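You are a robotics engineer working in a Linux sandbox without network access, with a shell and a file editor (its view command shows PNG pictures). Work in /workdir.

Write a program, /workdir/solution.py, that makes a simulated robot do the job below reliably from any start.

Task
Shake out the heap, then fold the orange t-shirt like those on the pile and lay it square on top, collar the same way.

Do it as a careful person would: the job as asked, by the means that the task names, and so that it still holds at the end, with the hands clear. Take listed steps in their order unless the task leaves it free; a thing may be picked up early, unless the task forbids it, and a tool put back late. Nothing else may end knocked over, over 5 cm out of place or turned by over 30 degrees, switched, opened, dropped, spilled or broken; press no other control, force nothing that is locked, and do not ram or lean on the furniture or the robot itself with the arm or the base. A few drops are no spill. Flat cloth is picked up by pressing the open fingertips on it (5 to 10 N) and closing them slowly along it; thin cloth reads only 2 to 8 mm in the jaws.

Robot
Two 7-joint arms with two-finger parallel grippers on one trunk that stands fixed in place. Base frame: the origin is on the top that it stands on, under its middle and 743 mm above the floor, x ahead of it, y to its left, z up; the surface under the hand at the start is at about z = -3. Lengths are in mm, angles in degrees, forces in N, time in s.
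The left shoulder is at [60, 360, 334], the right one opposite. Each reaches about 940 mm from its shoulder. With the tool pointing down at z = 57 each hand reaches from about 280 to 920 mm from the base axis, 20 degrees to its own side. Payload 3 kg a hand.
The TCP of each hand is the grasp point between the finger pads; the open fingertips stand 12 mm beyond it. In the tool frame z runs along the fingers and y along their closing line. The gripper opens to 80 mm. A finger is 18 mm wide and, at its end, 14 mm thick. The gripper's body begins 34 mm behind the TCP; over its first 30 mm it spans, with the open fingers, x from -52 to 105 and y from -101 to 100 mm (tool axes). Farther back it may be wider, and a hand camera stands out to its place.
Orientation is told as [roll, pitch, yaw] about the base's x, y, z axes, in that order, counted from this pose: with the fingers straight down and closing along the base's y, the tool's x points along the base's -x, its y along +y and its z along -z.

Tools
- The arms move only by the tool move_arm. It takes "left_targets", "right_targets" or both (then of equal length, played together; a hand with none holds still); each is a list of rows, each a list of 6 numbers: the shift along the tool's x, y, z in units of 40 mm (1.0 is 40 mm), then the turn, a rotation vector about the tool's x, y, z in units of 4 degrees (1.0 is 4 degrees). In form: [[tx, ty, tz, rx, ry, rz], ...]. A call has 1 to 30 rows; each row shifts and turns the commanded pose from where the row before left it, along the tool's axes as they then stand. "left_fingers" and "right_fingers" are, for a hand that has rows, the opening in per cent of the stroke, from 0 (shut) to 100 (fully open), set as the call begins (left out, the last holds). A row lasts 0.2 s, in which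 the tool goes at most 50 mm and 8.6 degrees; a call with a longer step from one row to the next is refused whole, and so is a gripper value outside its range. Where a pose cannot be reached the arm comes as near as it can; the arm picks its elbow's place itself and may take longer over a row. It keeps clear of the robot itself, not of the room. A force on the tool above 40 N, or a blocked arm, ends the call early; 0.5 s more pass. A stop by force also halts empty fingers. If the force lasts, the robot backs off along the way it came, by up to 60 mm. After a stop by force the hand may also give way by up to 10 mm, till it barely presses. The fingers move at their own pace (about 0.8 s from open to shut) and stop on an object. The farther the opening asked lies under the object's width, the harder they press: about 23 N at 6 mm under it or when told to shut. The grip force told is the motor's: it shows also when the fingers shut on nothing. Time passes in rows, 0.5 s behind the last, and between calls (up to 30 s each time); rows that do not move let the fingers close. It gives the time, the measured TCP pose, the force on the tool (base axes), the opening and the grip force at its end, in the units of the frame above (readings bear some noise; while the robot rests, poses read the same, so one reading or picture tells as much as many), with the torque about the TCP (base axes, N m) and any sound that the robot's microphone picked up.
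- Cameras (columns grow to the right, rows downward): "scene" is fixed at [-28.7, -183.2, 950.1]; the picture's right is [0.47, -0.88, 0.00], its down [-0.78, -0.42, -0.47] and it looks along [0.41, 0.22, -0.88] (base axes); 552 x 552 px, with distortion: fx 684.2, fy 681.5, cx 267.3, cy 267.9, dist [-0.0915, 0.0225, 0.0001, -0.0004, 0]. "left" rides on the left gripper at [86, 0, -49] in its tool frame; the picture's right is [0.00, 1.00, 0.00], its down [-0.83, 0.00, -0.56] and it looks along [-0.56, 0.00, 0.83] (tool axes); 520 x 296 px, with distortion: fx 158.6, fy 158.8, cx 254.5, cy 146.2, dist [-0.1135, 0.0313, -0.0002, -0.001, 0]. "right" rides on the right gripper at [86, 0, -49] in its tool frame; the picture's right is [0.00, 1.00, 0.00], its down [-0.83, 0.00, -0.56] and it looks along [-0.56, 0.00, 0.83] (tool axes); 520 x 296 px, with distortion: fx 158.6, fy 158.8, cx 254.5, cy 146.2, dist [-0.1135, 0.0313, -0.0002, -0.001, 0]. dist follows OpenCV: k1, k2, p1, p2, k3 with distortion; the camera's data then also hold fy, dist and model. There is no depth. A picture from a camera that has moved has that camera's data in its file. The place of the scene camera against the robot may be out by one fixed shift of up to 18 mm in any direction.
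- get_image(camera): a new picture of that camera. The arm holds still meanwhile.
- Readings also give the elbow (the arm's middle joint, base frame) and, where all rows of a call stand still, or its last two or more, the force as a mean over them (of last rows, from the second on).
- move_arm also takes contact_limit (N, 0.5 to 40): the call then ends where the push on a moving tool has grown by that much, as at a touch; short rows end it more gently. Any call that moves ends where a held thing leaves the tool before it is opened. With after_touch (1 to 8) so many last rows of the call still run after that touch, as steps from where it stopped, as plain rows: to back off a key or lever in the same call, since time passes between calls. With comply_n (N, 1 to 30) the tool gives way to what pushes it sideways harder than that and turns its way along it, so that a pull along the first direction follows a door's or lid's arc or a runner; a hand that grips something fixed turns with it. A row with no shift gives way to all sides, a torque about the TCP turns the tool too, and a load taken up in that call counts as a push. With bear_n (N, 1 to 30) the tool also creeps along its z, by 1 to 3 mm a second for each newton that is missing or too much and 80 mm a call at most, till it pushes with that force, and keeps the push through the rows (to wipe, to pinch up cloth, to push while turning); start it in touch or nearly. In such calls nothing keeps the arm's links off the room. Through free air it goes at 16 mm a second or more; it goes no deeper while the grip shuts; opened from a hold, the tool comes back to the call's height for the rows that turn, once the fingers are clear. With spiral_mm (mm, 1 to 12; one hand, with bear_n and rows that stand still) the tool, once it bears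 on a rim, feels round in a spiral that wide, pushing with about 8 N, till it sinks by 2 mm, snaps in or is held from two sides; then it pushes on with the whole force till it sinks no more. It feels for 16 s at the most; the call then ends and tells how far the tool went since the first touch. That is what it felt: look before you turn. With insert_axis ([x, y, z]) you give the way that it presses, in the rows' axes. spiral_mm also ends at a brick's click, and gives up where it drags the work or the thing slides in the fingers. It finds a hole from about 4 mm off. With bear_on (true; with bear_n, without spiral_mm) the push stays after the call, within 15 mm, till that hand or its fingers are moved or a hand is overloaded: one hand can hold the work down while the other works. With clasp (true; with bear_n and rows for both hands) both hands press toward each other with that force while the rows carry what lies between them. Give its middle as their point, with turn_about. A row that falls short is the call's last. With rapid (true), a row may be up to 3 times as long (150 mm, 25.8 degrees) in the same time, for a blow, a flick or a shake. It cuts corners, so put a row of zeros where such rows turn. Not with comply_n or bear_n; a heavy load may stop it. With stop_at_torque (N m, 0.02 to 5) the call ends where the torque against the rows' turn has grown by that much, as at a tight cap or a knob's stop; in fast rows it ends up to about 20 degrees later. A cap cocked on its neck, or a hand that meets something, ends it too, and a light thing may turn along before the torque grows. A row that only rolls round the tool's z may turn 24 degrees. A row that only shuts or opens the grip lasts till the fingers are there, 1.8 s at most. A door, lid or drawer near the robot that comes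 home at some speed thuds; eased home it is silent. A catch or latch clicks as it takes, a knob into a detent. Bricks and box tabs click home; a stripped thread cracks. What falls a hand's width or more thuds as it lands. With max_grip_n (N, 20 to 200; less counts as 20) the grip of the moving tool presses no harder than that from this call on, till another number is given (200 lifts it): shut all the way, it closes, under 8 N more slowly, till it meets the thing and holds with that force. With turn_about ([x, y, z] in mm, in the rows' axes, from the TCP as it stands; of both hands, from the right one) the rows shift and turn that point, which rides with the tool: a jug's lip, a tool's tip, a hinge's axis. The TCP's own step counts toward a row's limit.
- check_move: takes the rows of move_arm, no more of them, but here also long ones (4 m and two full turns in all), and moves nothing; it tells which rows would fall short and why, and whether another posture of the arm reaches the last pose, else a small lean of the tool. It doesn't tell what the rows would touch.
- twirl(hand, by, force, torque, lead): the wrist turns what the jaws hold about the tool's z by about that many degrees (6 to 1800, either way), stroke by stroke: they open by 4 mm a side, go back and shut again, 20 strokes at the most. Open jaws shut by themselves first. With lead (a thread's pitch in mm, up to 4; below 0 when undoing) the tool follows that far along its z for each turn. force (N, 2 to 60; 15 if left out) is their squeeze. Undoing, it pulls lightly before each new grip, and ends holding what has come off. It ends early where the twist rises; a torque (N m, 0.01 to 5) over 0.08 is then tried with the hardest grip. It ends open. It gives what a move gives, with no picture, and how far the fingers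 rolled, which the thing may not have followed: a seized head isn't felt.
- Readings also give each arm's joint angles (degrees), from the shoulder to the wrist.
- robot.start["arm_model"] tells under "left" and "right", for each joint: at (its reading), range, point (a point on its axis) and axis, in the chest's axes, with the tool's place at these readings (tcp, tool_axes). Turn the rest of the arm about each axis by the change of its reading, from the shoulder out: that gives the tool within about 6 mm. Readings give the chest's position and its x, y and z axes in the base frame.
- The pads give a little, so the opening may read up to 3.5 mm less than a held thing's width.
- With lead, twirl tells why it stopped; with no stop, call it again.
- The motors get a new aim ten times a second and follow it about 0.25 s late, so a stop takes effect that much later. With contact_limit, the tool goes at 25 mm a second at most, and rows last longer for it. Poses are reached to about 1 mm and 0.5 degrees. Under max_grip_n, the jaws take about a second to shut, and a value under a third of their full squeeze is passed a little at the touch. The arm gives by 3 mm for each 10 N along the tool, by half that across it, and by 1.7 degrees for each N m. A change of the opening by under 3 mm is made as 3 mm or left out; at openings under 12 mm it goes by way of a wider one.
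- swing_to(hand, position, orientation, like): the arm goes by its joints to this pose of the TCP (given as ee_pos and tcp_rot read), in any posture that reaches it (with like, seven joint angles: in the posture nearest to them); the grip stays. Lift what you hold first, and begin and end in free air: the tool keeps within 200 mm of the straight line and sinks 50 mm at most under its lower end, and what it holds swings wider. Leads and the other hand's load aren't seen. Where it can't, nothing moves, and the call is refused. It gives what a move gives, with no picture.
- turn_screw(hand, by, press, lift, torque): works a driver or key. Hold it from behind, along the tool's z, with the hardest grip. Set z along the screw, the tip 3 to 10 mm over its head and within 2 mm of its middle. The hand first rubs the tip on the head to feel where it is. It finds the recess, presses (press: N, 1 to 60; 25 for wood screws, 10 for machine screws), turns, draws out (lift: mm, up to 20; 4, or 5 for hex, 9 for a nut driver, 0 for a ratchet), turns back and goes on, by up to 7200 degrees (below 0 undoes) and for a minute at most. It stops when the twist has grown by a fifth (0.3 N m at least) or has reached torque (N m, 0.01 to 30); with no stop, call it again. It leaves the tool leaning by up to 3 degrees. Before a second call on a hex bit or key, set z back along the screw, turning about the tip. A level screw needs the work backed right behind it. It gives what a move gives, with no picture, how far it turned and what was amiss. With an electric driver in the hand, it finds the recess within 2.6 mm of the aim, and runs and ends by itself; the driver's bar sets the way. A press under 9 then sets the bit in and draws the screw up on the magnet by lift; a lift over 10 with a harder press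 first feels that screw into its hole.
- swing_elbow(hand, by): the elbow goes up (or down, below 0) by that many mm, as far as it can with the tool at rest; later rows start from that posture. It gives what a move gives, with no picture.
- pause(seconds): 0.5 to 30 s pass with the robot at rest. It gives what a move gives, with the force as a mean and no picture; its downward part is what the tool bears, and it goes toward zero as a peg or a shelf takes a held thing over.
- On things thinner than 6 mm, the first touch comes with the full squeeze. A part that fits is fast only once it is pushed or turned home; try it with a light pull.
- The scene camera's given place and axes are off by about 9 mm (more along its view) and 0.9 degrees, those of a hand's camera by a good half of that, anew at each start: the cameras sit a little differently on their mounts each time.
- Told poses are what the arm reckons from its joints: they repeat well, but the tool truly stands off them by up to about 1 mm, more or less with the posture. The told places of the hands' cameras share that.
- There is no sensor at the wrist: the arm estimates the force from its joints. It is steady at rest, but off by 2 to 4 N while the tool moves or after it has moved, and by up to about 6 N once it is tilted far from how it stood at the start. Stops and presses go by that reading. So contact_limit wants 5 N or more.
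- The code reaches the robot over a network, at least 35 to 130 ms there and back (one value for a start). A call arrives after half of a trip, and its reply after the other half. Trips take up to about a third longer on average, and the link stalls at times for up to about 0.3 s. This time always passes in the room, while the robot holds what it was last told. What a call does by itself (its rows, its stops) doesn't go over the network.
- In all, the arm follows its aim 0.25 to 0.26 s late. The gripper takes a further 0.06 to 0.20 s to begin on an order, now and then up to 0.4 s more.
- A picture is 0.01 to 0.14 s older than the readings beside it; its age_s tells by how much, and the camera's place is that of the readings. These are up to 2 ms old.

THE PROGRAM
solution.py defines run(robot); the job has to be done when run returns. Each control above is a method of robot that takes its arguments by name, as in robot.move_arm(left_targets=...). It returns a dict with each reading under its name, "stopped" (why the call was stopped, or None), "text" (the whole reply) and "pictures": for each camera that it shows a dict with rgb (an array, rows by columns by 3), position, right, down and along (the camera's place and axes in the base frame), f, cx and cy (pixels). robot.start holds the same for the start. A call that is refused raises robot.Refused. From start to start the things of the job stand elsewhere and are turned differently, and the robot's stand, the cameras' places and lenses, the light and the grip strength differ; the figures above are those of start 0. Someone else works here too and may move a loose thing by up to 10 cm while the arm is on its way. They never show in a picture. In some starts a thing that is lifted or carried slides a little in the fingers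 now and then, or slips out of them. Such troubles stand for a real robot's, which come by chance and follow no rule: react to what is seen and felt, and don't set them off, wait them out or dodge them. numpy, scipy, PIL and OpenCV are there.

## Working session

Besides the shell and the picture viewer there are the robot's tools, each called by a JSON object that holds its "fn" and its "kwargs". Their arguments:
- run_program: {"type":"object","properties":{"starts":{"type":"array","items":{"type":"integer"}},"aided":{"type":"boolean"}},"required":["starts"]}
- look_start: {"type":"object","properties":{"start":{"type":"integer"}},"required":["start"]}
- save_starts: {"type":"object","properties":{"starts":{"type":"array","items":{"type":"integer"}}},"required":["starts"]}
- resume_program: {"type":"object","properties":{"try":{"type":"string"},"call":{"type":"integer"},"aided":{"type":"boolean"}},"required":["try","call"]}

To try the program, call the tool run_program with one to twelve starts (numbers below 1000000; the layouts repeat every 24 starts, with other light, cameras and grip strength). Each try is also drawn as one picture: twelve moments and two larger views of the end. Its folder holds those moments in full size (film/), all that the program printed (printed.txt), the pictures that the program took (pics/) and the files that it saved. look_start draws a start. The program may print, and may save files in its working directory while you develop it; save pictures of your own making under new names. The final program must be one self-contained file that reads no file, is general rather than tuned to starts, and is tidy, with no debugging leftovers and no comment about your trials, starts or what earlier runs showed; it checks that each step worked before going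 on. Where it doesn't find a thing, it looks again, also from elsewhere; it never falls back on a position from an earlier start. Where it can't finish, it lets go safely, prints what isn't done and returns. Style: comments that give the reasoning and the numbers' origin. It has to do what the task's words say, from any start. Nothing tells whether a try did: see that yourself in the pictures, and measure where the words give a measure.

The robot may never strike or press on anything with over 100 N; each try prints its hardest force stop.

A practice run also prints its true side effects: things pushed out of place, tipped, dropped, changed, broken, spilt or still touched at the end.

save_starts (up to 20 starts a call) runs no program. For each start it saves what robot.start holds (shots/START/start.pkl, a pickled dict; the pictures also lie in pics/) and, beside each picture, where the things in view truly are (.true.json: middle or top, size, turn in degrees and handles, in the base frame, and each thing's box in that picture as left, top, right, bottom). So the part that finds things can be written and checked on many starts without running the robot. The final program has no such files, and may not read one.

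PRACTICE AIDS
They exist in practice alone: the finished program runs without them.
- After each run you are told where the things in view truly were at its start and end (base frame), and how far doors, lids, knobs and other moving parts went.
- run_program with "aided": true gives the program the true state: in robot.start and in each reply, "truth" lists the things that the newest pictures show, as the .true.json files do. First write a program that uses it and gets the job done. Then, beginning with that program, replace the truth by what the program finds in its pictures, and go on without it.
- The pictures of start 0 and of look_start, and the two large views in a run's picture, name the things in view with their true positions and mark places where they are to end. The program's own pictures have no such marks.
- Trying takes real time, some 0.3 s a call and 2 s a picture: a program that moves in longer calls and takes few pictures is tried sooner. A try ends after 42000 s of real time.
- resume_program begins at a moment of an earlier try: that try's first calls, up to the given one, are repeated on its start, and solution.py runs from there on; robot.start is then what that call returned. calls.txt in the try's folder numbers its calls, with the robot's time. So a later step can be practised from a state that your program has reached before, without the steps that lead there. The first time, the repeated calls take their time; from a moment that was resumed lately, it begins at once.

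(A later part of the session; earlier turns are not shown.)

View /workdir/view/a.jpg

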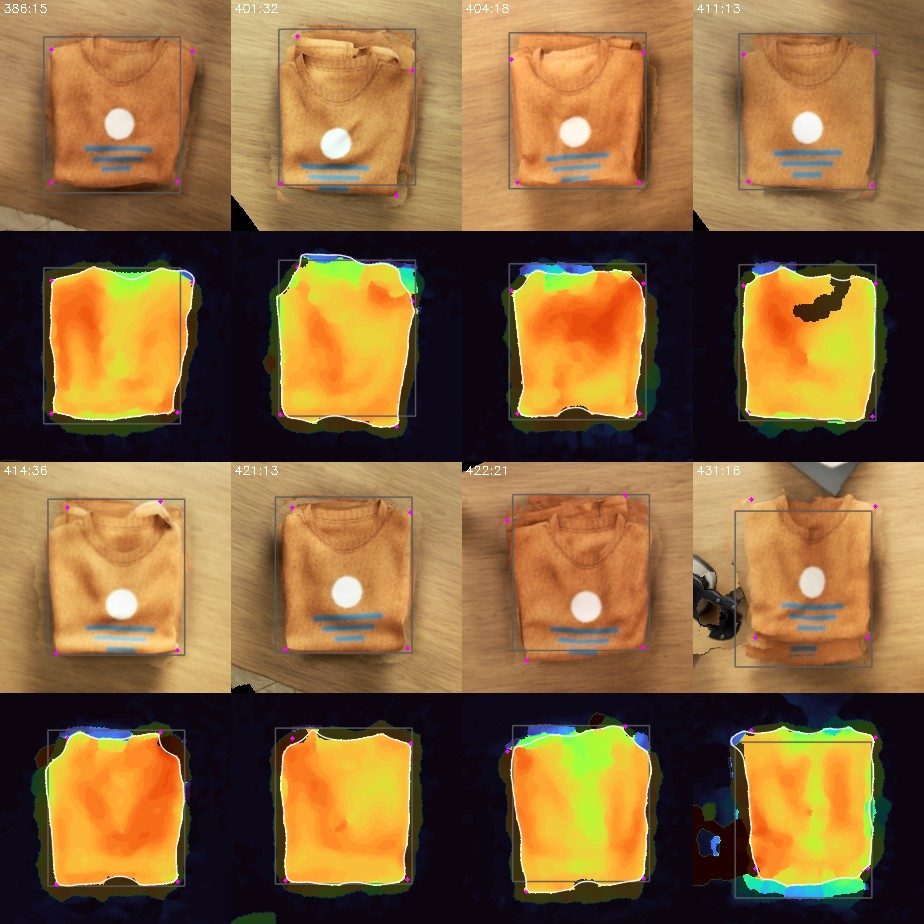

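```bash
cd /workdir
for s in 385 416; do echo == $s; grep -E "^\[" runs/045_start$s/log.txt | grep -B9 -m1 "held thing" | grep -v swing | cut -c1-300; done; grep -h TUG runs/045_start{386,401,404,411,414,421,422,431}/log.txt | cut -c1-100;  grep -A30 TUG runs/045_start431/log.txt | grep -E "eased|CHECK|SWING|FAULT" | cut -c1-200 | head
```

```text
== 385
[1515s] READY -45 ['right', 'left'] jointR@0=0 mastR@0=7 arms@6=14
[1519s] t=412.1 pinch>press 7 40   r:[70.7, -177.2, 15.1, 115.9, 34.7, 4.3] F[-0.7, -0.1, 0.6] w40.0 J[ 91  13   0 167] l:[390.8, -265.8, 16.3, -211.7, -1.2, -1.5] F[1.3, -2.7, 2.7] w40.0 J[62 54  0 82]
[1531s] t=413.7 press>touch 17 None {'contact_limit': 6} stopped in row 5 (right hand): the force on the tool changed by as much as was asked; the  r:[70.5, -177.0, 11.3, 115.8, 34.7, 4.2] F[-0.3, 0.3, 1.3] w40.0 J[ 91  14   0 167] l:[390.6, -266.1, 10.7, -211.8, -1.0, -1.7] F[1.5, 0.5, 3.5] w40.0 J
[1545s] t=415.6 press>touch 14 None {'contact_limit': 6} stopped in row 6 (left hand): the force on the tool changed by as much as was asked; the c l:[390.5, -266.5, 6.6, -211.8, -1.0, -1.8] F[1.3, -0.9, 4.9] w40.1 J[62 55  0 82]
[1554s] t=416.6 fold>pinch 2 0 {'max_grip_n': 20}  r:[76.0, -168.1, 9.8, 115.8, 34.7, 4.2] F[-0.4, -1.0, 1.3] w1.8 J[ 91  15  -1 166] l:[394.2, -257.4, 6.7, -211.9, -1.0, -1.4] F[-1.5, -3.7, 6.9] w2.8 J[61 54  0 84]
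[1576s] t=418.8 fold>bear 19 None  stopped in row 9 (right hand): the held thing left the tool; the commanded pose is now the r:[128.5, -84.7, 107.5, 140.6, 14.6, 5.1] F[-0.4, -0.7, -3.4] w0.0 J[ 79  -9  -1 168] l:[414.3, -212.9, 62.1, -211.8, -7.6, 4.4] F[-1.3, -2.4, 2.5] w2.8 J[52 45  5 92]
== 416
[1452s] t=380.4 approach>thread 2 None   l:[85.3, -144.9, 116.0, -44.6, 5.3, 4.5] F[-0.4, 1.9, 0.8] w79.8 J[ 84  16   2 131] r:[292.6, -415.5, 116.0, -37.7, 24.8, -3.5] F[0.3, -1.1, 1.2] w80.2 J[-28 -12  13 168]
[1453s] READY 5 ['left', 'right'] fingr@0=7 mastL@0=15 arms@0=15
[1460s] t=383.3 pinch>press 7 34   l:[91.6, -155.4, 14.5, -45.0, 5.2, 4.5] F[-0.3, 0.1, -0.9] w33.8 J[ 95  32  -8 126] r:[292.9, -415.5, 13.2, -37.3, 25.4, -2.7] F[0.1, -0.8, 0.6] w33.8 J[-31  14  13 164]
[1475s] t=385.1 press>touch 17 None {'contact_limit': 6} stopped in row 6 (right hand): the force on the tool changed by as much as was asked; the  l:[91.6, -155.0, 6.5, -44.9, 5.2, 4.5] F[-0.4, 0.5, 0.4] w33.8 J[ 95  33  -7 126] r:[293.7, -415.8, 8.7, -37.2, 25.4, -2.6] F[-0.4, -0.2, 1.6] w33.8 J[-
[1487s] t=386.3 press>touch 12 None {'contact_limit': 6} stopped in row 3 (left hand): the force on the tool changed by as much as was asked; the c l:[91.6, -155.1, 5.8, -44.9, 5.2, 4.5] F[0.0, 0.5, 1.0] w33.8 J[ 95  33  -7 126]
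[1502s] t=387.9 fold>pinch 2 0 {'max_grip_n': 20}  l:[97.9, -148.7, 5.7, -44.6, 5.2, 4.4] F[0.6, -0.1, -0.5] w2.7 J[ 94  33  -7 127] r:[299.2, -408.6, 9.2, -37.3, 25.4, -2.7] F[-1.7, -0.1, 0.6] w2.3 J[-30  16  14 164]
[1527s] t=390.7 fold>bear 15 None  stopped in row 12 (right hand): the held thing left the tool; the commanded pose is now th l:[192.2, -52.8, 42.1, -37.4, 0.6, -8.4] F[-1.9, 0.8, -1.6] w2.3 J[ 69  19   6 148] r:[441.3, -221.7, 62.4, -37.5, -0.3, -8.6] F[-0.9, 0.5, -0.6] w0.0 J[-19  17  35 147]
[2268s] TUG [-101.1   90.  -103.6  -92.2] [6.7 5.5 4.2 3.3]
[4096s] TUG [-114.7   75.7 -104.6  -95.3] [ 0.  19.8  6.   0.2]
[4215s] TUG [-113.7   98.1 -120.4  -77.7] [ 0.   0.   0.  17.8]
[4350s] TUG [-124.3   74.4 -121.6  -90.6] [ 0.  21.1  0.   4.9]
[2828s] TUG [-113.5   86.  -110.2  -91.3] [0.  9.5 0.  4.2]
[2242s] TUG [-112.    91.1 -116.7  -86.5] [0.  4.4 0.  9. ]
[4430s] TUG [-115.    91.7 -113.6  -91.3] [0.  3.8 0.  4.2]
[2422s] TUG [-113.3   87.9 -113.3  -93.1] [0.  7.6 0.  2.4]
[2858s] TUG [-115.6   96.8 -103.5  -66.2] [ 1.4  0.  13.5 29.3]
[3000s] TUG [-127.    76.6 -108.   -92.4] [ 0.  18.9  9.   3.1]
[3152s] TUG [-130.4   96.3 -115.4  -79.2] [ 0.   0.   1.6 16.3]
[2553s] TUG [-86.9  59.1 -85.7 -98.8] [22.8 36.4 24.1  0. ]
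[2553s] eased -9 [] ['right'] [16.8 24.1 27.7] fingr@0=-174 piler@4=-1 mastR@0=7
[2555s] SWING right [-169.5  -27.5  168.4   28.3   17.3   -4.5] it found no way there; nothing moved
[2555s] SWING right [-169.5  -27.5  168.4   28.3   17.3   -4.5] it found no way there; nothing moved
[2555s] SWING right [-169.5  -27.5  168.4   28.3   17.3   -4.5] it found no way there; nothing moved
[2559s] SWING right [-28.2  34.2 180.    6.3  17.3  -4.5] it found no way there; nothing moved
[2559s] SWING right [-28.2  34.2 180.    6.3  17.3  -4.5] it found no way there; nothing moved
[2559s] SWING right [-28.2  34.2 180.    6.3  17.3  -4.5] it found no way there; nothing moved
[2559s] eased -47 [] ['right'] [14.5 24.2 31.4] fingr@0=-173 piler@4=-7 mastR@0=8
[2563s] SWING right [-169.5  -27.5  168.4   24.1   14.9   -4.5] it found no way there; nothing moved
[2563s] SWING right [-169.5  -27.5  168.4   24.1   14.9   -4.5] it found no way there; nothing moved
```

```bash
cd /workdir && export OMP_NUM_THREADS=1; sed -n 1,200p dev/show.py | head -40; REACH=560 python3 dev/show.py view/a.jpg 5 270 runs/045_start396 runs/045_start388:3: 2>&1 | tail -16
```

```text
# show.py out cols size dir[:looks]... : top-down maps of saved looks with mask, fit and truth
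import sys,pickle,glob,os; sys.path.insert(0,'/workdir/dev')
from sol import *
from tile import tile
def loadlook(f):
    d=pickle.load(open(f,'rb')); V=[]
    for p,c in d['views']:
        cam=HandCamera.__new__(HandCamera); cam.__dict__.update(c); V.append(View(p,cam))
    d['V']=V; d['table']=Frame(*d['table']); d['pile']=Frame(*d['pile']); return d
def rgbmap(v,xy,z):
    o=[]
    for k in range(3):
        l=np.float32(v.picture['rgb'][...,k]); l[v.camera.blind]=np.nan; v.layers['t']=l; o.append(v.on_plane('t',xy,z))
    return np.stack(o,-1)
def topdown(d,g,z=None):
    V=sorted(d['V'],key=lambda v:norm(v.position[:2]-g.xy.mean((0,1))))
    im=None
    for v in V:
        m=rgbmap(v,g.xy,d['z']+4 if z is None else z); im=m if im is None else np.where(np.isnan(im),m,im)
    return np.ascontiguousarray(np.nan_to_num(im).astype(np.uint8)[...,::-1])
def draw(f,size=300,fit=True,reach=400):
    d=loadlook(f); c=find_cloth(d['V'],d['table'],d['z'],d['pile'])
    g=Grid(c.middle if c else (400,0),reach,2*reach/size); im=topdown(d,g); txt=''
    def pl(p,col): cv2.polylines(im,[np.int32(g.index(p)[:,::-1]*16)],True,col,1,cv2.LINE_AA,4)
    if c and fit:
        for p in c.edge[::2]: cv2.circle(im,tuple(np.int32(g.index(p)[::-1].round()).tolist()),0,(0,0,0),-1)
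        if c.area>80000:
            lie=fit_lie(c); pl(lie.place(FLAT.edge),(255,255,0)); txt=' m%.0f'%lie.misfit(c)
        txt+=' a%.0f p%d'%(c.area/1000,c.shows_print())
    t=d['truth'].get('shirt')
    if t:
        for p,col in zip(t['own_corners']+[t['neck']],[(255,0,0),(255,0,0),(0,255,0),(0,255,0),(255,0,255)]): cv2.circle(im,tuple(np.int32(g.index(p[:2])[::-1].round()).tolist()),2,col,-1)
    return im[::-1,::-1],f.split('start')[-1].replace('/look',':')[:-4]+txt
if __name__=='__main__':
    fs=[]
    for a in sys.argv[4:]:
        dd,_,ks=a.partition(':'); al=sorted(glob.glob(dd+'/look*.pkl'))
        fs+=eval('al[%s]'%ks) if ':' in ks else [al[int(k)-(int(k)>0)] for k in ks.split(',')] if ks else al
    r=[draw(f,int(sys.argv[3]),not os.environ.get('NOFIT'),int(os.environ.get('REACH',400))) for f in fs]
    tile([x[0] for x in r],int(sys.argv[2]),sys.argv[1],[x[1] for x in r])
```

View /workdir/view/a.jpg

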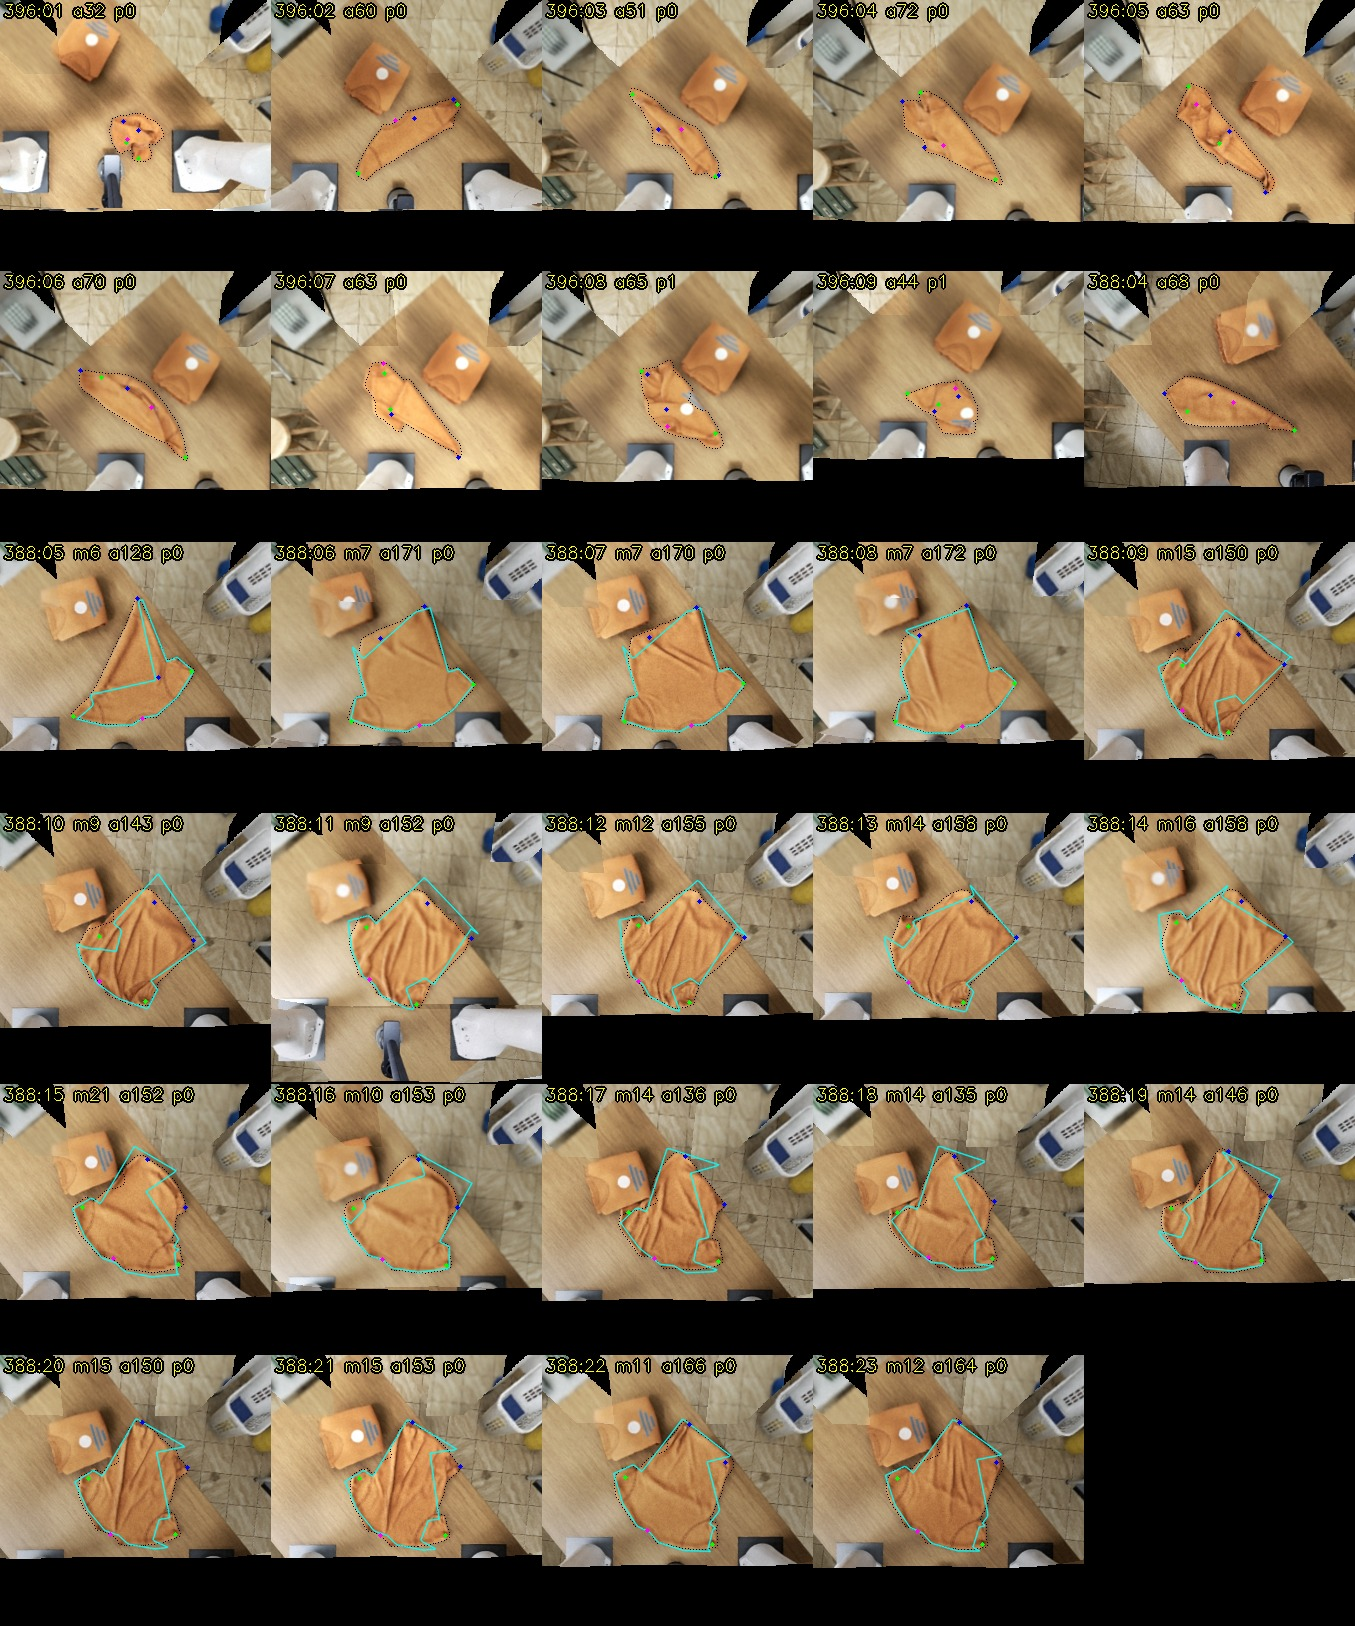

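```bash
cd /workdir && grep -E "PLANS|LIE|READY" runs/045_start396/log.txt | cut -c1-150 | head -14; echo; grep -E "PLANS|SMOOTH|FLAT|READY" runs/045_start388/log.txt | cut -c1-120 | sed -n 8,26p; python3 - <<'EOF'
import json,glob,re
for f in sorted(glob.glob('/workdir/shots/*/pics/000_scene.true.json'),key=lambda f:(int(f.split('/')[3])%24,int(f.split('/')[3]))):
    n=int(f.split('/')[3])
    if n%24==12: print(n,[(t['centre'][:2],t.get('yaw')) for t in json.load(open(f))['things']])
EOF
```

```text
[25s] PLANS 60 [-31.8 -33.1 -33.3 -33.4 -33.8 -33.8]
[35s] READY -32 ['right'] mastR@0=19 jointR@0=25 arms@12=43
[424s] PLANS 50 [-32.4 -38.8 -39.7 -51.4 -51.5 -52.2]
[510s] PLANS 60 [29.7 27.8 27.8 15.2 13.9 13.4]
[516s] READY 30 ['left'] jointL@12=31 mastL@12=40 nearl@9=45
[890s] PLANS 50 [-25.1 -34.8 -37.7 -46.6 -47.8 -56.8]
[968s] PLANS 60 [34.6 32.7 32.6 25.5 25.5 25.5]
[971s] READY 35 ['left'] jointL@12=31 mastL@12=41 nearl@9=42
[1241s] PLANS 50 [-17.1 -26.8 -29.7 -38.  -39.2 -48.2]
[1321s] PLANS 60 [35.5 33.7 33.5 24.6 24.6 24.6]
[1326s] READY 36 ['left'] jointL@12=31 nearl@9=40 mastL@12=42
[1542s] PLANS 50 [-27.6 -40.2 -41.1 -49.9 -51.1 -60.1]
[1638s] PLANS 60 [33.6 31.7 31.5 26.6 26.6 26.5]
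[1642s] READY 34 ['left'] jointL@12=31 nearl@9=40 mastL@12=42

[1075s] READY 2 ['right', 'left'] arms@6=13 mastR@6=13 jointL@1=22
[1391s] PLANS 40 [10.8  8.4  6.4  6.1  5.7  3.2]
[1398s] READY 11 ['left', 'right'] pilel@0=5 jointR@11=23 nearr@10=23
[1649s] SMOOTH [ 0.  62.7  0.   0.  21.3 20.2] 1
[1653s] READY 15 ['left'] pilel@0=5 fingl@0=42 jointL@0=111
[1713s] SMOOTH [ 0.  56.8  0.   0.  18.8 19.8] 5
[1718s] READY 33 ['right'] mastR@1=14 jointR@1=17 nearr@1=40
[1765s] SMOOTH [ 0.  58.8  0.   0.   8.7 16.8] None
[1765s] FLAT False flaw 56.97675074601233 [ 4.3 -7.8]
[1769s] PLANS 40 [-14.7 -17.  -17.  -19.4 -20.2 -21.5]
[1777s] READY -15 ['left', 'right'] fingl@0=-0 pilel@0=5 mastR@8=13
[2001s] SMOOTH [ 0.  56.8 53.7 32.  20.  18.4] 1
[2005s] READY 24 ['left'] pilel@0=5 farl@1=67 jointL@1=67
[2067s] SMOOTH [ 0.   0.  50.4 55.3 19.2 16.6] 2
[2071s] READY 33 ['left'] mastL@1=96 arms@1=107 pilel@0=151
[2127s] SMOOTH [ 0.   0.  47.3 10.4 19.9 15.2] 4
[2133s] READY 33 ['left'] jointL@1=22 nearl@1=47 mastL@1=51
[2190s] SMOOTH [ 0.  16.9 43.2  9.4 17.1 11.9] 5
[2195s] READY 33 ['left'] jointL@0=23 nearl@1=44 pilel@0=110
12 [([219.0, 35.0], None), ([582.0, 227.0], 56.0), ([572.0, 236.0], 54.0)]
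300 [([219.0, 35.0], None), ([582.0, 227.0], 56.0), ([572.0, 236.0], 54.0)]
324 [([219.0, 35.0], None), ([582.0, 227.0], 56.0), ([572.0, 236.0], 54.0)]
```

```bash
cd /workdir && cat > dev/t47.py <<'EOF'
# lays: grips (in shirt terms), spans, and how flat the result was
import sys,re,glob,numpy as np
def P(l): return {m[1]:np.array(m[2].split(','),float) for m in re.finditer(r'([lr]):\[([^\]]*)\]',l)}
for f in [f for p in sys.argv[1:] for f in sorted(glob.glob(f'/workdir/runs/{p}/log.txt'))]:
    own=None; cur=None; op=None
    for l in open(f):
        w=l.split()
        if len(w)<3: continue
        if w[1]=='PLANS': op=w[2]
        if w[1]=='LOOK' and w[3]!='None':
            t=eval(l.split(None,3)[3]); own=np.array(t[0])
            if cur and 'rel' in cur:
                print(f.split('/')[3][:3],f.split('start')[1][:-8],cur['g'],'w',cur['w'],'span',cur['s0'],cur.get('s1'),cur['rel'],'n',cur.get('n'),'z',cur.get('z'),'at',cur.get('at'),'tilt',cur['tilt'],'-> open',t[2])
            cur=None
        if w[2]=='shake_and_lay>pinch' and op=='40':
            p=list(P(l).values()); d=[np.linalg.norm(own[:,:2]-x[:2],axis=1) for x in p]
            cur=dict(g=' '.join('hhcc'[x.argmin()]+str(int(x.min())) for x in d),s0=int(np.linalg.norm((p[0]-p[1])[:3])))
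        if cur and w[2]=='stretch>bear':
            p=list(P(l).values()); cur['s1']=int(np.linalg.norm((p[0]-p[1])[:3])); cur['n']=cur.get('n',0)+1
        if cur and w[2]=='shake_and_lay>bear' and 'z' not in cur or cur and w[2]=='stretch>bear':
            p=list(P(l).values()); cur['z']=int(p[0][2]); cur['at']=np.int32((p[0]+p[1])[:2]/2)
        if cur and w[2]=='shake_and_lay>bear':
            p=list(P(l).values()); cur['rel']=int(np.linalg.norm((p[0]-p[1])[:3])); cur['w']=','.join(re.findall(r' w([\d.]+)',l)); cur['tilt']=int(max(abs(x[4:]).max() for x in p))
EOF
python3 dev/t47.py '042*' '043*' '045*' | awk '{k=substr($3,1,1) substr($4,1,1); if(k=="ch")k="hc"; print k, $0}' | sort -s -k1,1 | cut -d' ' -f2-
```

```text
045 414 c84 c139 w 3.5,2.6 span 272 295 281 n 2 z 473 at [146  14] tilt 0 -> open 0.83
042 145 h16 c19 w 3.5,4.3 span 349 361 363 n 1 z 518 at [145 116] tilt 0 -> open 0.94
042 145 c19 h65 w 3.2,4.1 span 346 362 361 n 1 z 517 at [ 123 -329] tilt 4 -> open 0.94
042 145 h44 c23 w 3.5,3.5 span 311 348 336 n 2 z 569 at [507 254] tilt 18 -> open 0.93
042 162 c28 h37 w 2.2,5.4 span 340 360 356 n 1 z 569 at [204 317] tilt 0 -> open 0.86
042 170 c23 h23 w 3.2,4.3 span 318 361 364 n 3 z 570 at [ 227 -279] tilt 0 -> open 0.81
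042 179 c26 h35 w 3.1,5.3 span 326 360 358 n 2 z 566 at [ 197 -143] tilt 0 -> open 0.79
042 192 c25 h41 w 4.7,3.4 span 322 356 357 n 2 z 517 at [393 171] tilt 3 -> open 0.88
042 192 h32 c26 w 3.4,2.5 span 375 None 361 n None z 516 at [676  18] tilt 6 -> open 0.89
042 192 h25 c40 w 3.1,4.0 span 364 None 364 n None z 516 at [ 712 -216] tilt 24 -> open 0.91
042 192 c27 h19 w 3.4,3.4 span 363 None 363 n None z 564 at [ 119 -309] tilt 0 -> open 0.95
042 211 c19 h24 w 2.5,3.6 span 353 361 361 n 1 z 563 at [-46  10] tilt 1 -> open 0.96
042 231 c7 h27 w 5.0,3.6 span 311 361 351 n 3 z 563 at [ 193 -158] tilt 0 -> open 0.84
042 231 c61 h56 w 3.1,3.6 span 374 None 361 n None z 562 at [ 190 -159] tilt 0 -> open 0.82
042 231 h24 c11 w 3.8,4.2 span 338 359 358 n 1 z 562 at [ 321 -199] tilt 0 -> open 0.98
042 237 h25 c30 w 4.2,3.1 span 351 362 363 n 1 z 566 at [675 -73] tilt 13 -> open 0.92
042 237 h20 c17 w 3.5,3.8 span 347 361 356 n 1 z 567 at [676 -73] tilt 20 -> open 0.99
042 243 c22 h24 w 3.1,3.8 span 347 360 362 n 1 z 510 at [ 470 -269] tilt 9 -> open 0.95
042 263 c16 h21 w 2.9,3.7 span 353 361 362 n 1 z 520 at [ 271 -238] tilt 12 -> open 0.96
042 269 c17 h32 w 3.1,3.4 span 329 361 361 n 2 z 566 at [ 165 -152] tilt 0 -> open 0.87
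042 274 c17 h33 w 3.1,2.5 span 340 360 359 n 1 z 567 at [55  7] tilt 0 -> open 0.93
043 341 c24 h19 w 3.8,3.4 span 359 None 361 n None z 566 at [ 202 -143] tilt 0 -> open 0.94
043 343 c23 h32 w 1.7,2.9 span 341 360 361 n 1 z 521 at [256 219] tilt 30 -> open 0.88
043 351 c17 h35 w 3.5,3.2 span 334 361 362 n 2 z 562 at [ 176 -133] tilt 0 -> open 0.92
043 352 c23 h38 w 4.0,3.6 span 338 356 354 n 1 z 570 at [ 179 -162] tilt 0 -> open 0.94
043 352 h36 c16 w 3.2,3.2 span 335 362 361 n 2 z 520 at [4 0] tilt 0 -> open 0.99
043 357 h45 c20 w 5.8,3.8 span 318 362 365 n 3 z 512 at [180 152] tilt 8 -> open 0.87
043 357 c29 h35 w 2.6,3.5 span 345 360 364 n 1 z 512 at [ 724 -162] tilt 23 -> open 0.97
043 360 c26 h34 w 4.0,4.7 span 350 361 359 n 1 z 571 at [ 151 -350] tilt 0 -> open 0.9
043 369 c24 h20 w 3.2,4.6 span 357 None 363 n None z 564 at [  49 -358] tilt 0 -> open 0.91
043 369 c23 h25 w 3.8,3.0 span 344 361 361 n 1 z 514 at [600  62] tilt 14 -> open 0.91
043 369 h61 c36 w 3.6,3.4 span 336 362 362 n 2 z 566 at [ 703 -220] tilt 13 -> open 0.91
043 374 c14 h30 w 3.1,3.5 span 355 None 359 n None z 567 at [ 229 -250] tilt 25 -> open 0.94
043 378 c23 h24 w 3.2,4.0 span 338 359 359 n 1 z 569 at [193 319] tilt 0 -> open 0.84
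043 378 c21 h33 w 3.2,4.0 span 338 359 362 n 1 z 569 at [192 320] tilt 0 -> open 0.98
043 382 c28 h34 w 3.3,3.0 span 336 361 362 n 2 z 568 at [182 280] tilt 0 -> open 0.92
045 385 h18 c29 w 3.2,3.2 span 349 361 360 n 1 z 563 at [471 278] tilt 14 -> open 0.99
045 386 c24 h23 w 2.9,3.8 span 333 363 362 n 2 z 569 at [ 225 -292] tilt 0 -> open 0.91
045 388 h29 c11 w 4.2,3.4 span 352 362 360 n 1 z 518 at [178 246] tilt 29 -> open 0.9
045 388 c16 h43 w 5.7,3.6 span 266 332 317 n 4 z 568 at [ 132 -280] tilt 0 -> open 0.8
045 388 c18 h19 w 6.0,4.9 span 320 361 362 n 3 z 569 at [ 124 -288] tilt 0 -> open 0.87
045 401 c14 h6 w 4.2,3.5 span 325 362 363 n 2 z 520 at [ 224 -210] tilt 32 -> open 0.95
045 404 h26 c22 w 3.8,3.2 span 329 362 359 n 2 z 569 at [693 -95] tilt 14 -> open 0.82
045 404 h26 c20 w 3.8,4.3 span 345 361 349 n 1 z 569 at [692 -95] tilt 20 -> open 0.96
045 411 c24 h24 w 3.1,3.1 span 340 360 360 n 1 z 520 at [ 434 -336] tilt 7 -> open 0.94
045 414 c21 h32 w 2.6,3.5 span 308 360 360 n 3 z 515 at [552 105] tilt 14 -> open 0.88
045 414 h27 c15 w 3.2,3.8 span 321 361 360 n 3 z 516 at [-69   1] tilt 0 -> open 0.9
045 414 c11 h23 w 3.8,3.8 span 326 360 362 n 2 z 514 at [552 104] tilt 14 -> open 0.89
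045 414 c18 h35 w 3.5,3.2 span 349 362 361 n 1 z 515 at [553 105] tilt 20 -> open 0.9
045 416 c25 h44 w 0.4,3.4 span 333 362 362 n 2 z 511 at [594  95] tilt 14 -> open 0.92
045 421 c24 h23 w 3.7,3.1 span 343 361 360 n 1 z 513 at [596 -50] tilt 39 -> open 0.95
045 422 c9 h31 w 3.9,3.9 span 324 361 358 n 2 z 563 at [ 159 -170] tilt 0 -> open 0.8
045 422 c19 h34 w 3.5,3.5 span 351 361 358 n 1 z 563 at [-7  9] tilt 0 -> open 0.96
045 431 c25 h21 w 3.1,2.1 span 324 359 359 n 2 z 568 at [38 20] tilt 0 -> open 0.87
045 431 c13 h42 w 3.1,3.1 span 329 361 361 n 2 z 567 at [ 148 -133] tilt 0 -> open 0.95
043 347 h26 h17 w 3.4,3.8 span 312 341 331 n 2 z 506 at [ 457 -229] tilt 0 -> open 0.93
043 361 h31 h45 w 4.2,3.9 span 290 321 309 n 2 z 515 at [ 162 -339] tilt 0 -> open 0.78
043 369 h37 h11 w 4.4,3.4 span 284 330 327 n 3 z 510 at [134  67] tilt 51 -> open 0.67
045 385 h25 h24 w 1.9,2.8 span 298 329 315 n 2 z 508 at [469 178] tilt 7 -> open 0.92
045 388 h56 h25 w 3.9,4.2 span 274 290 276 n 1 z 513 at [114 132] tilt 5 -> open 0.78
045 401 h24 h29 w 3.7,4.0 span 296 340 328 n 3 z 517 at [153 -95] tilt 24 -> open 0.89
045 401 h26 h33 w 4.2,4.0 span 284 329 319 n 3 z 516 at [ 607 -137] tilt 0 -> open 0.88
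```

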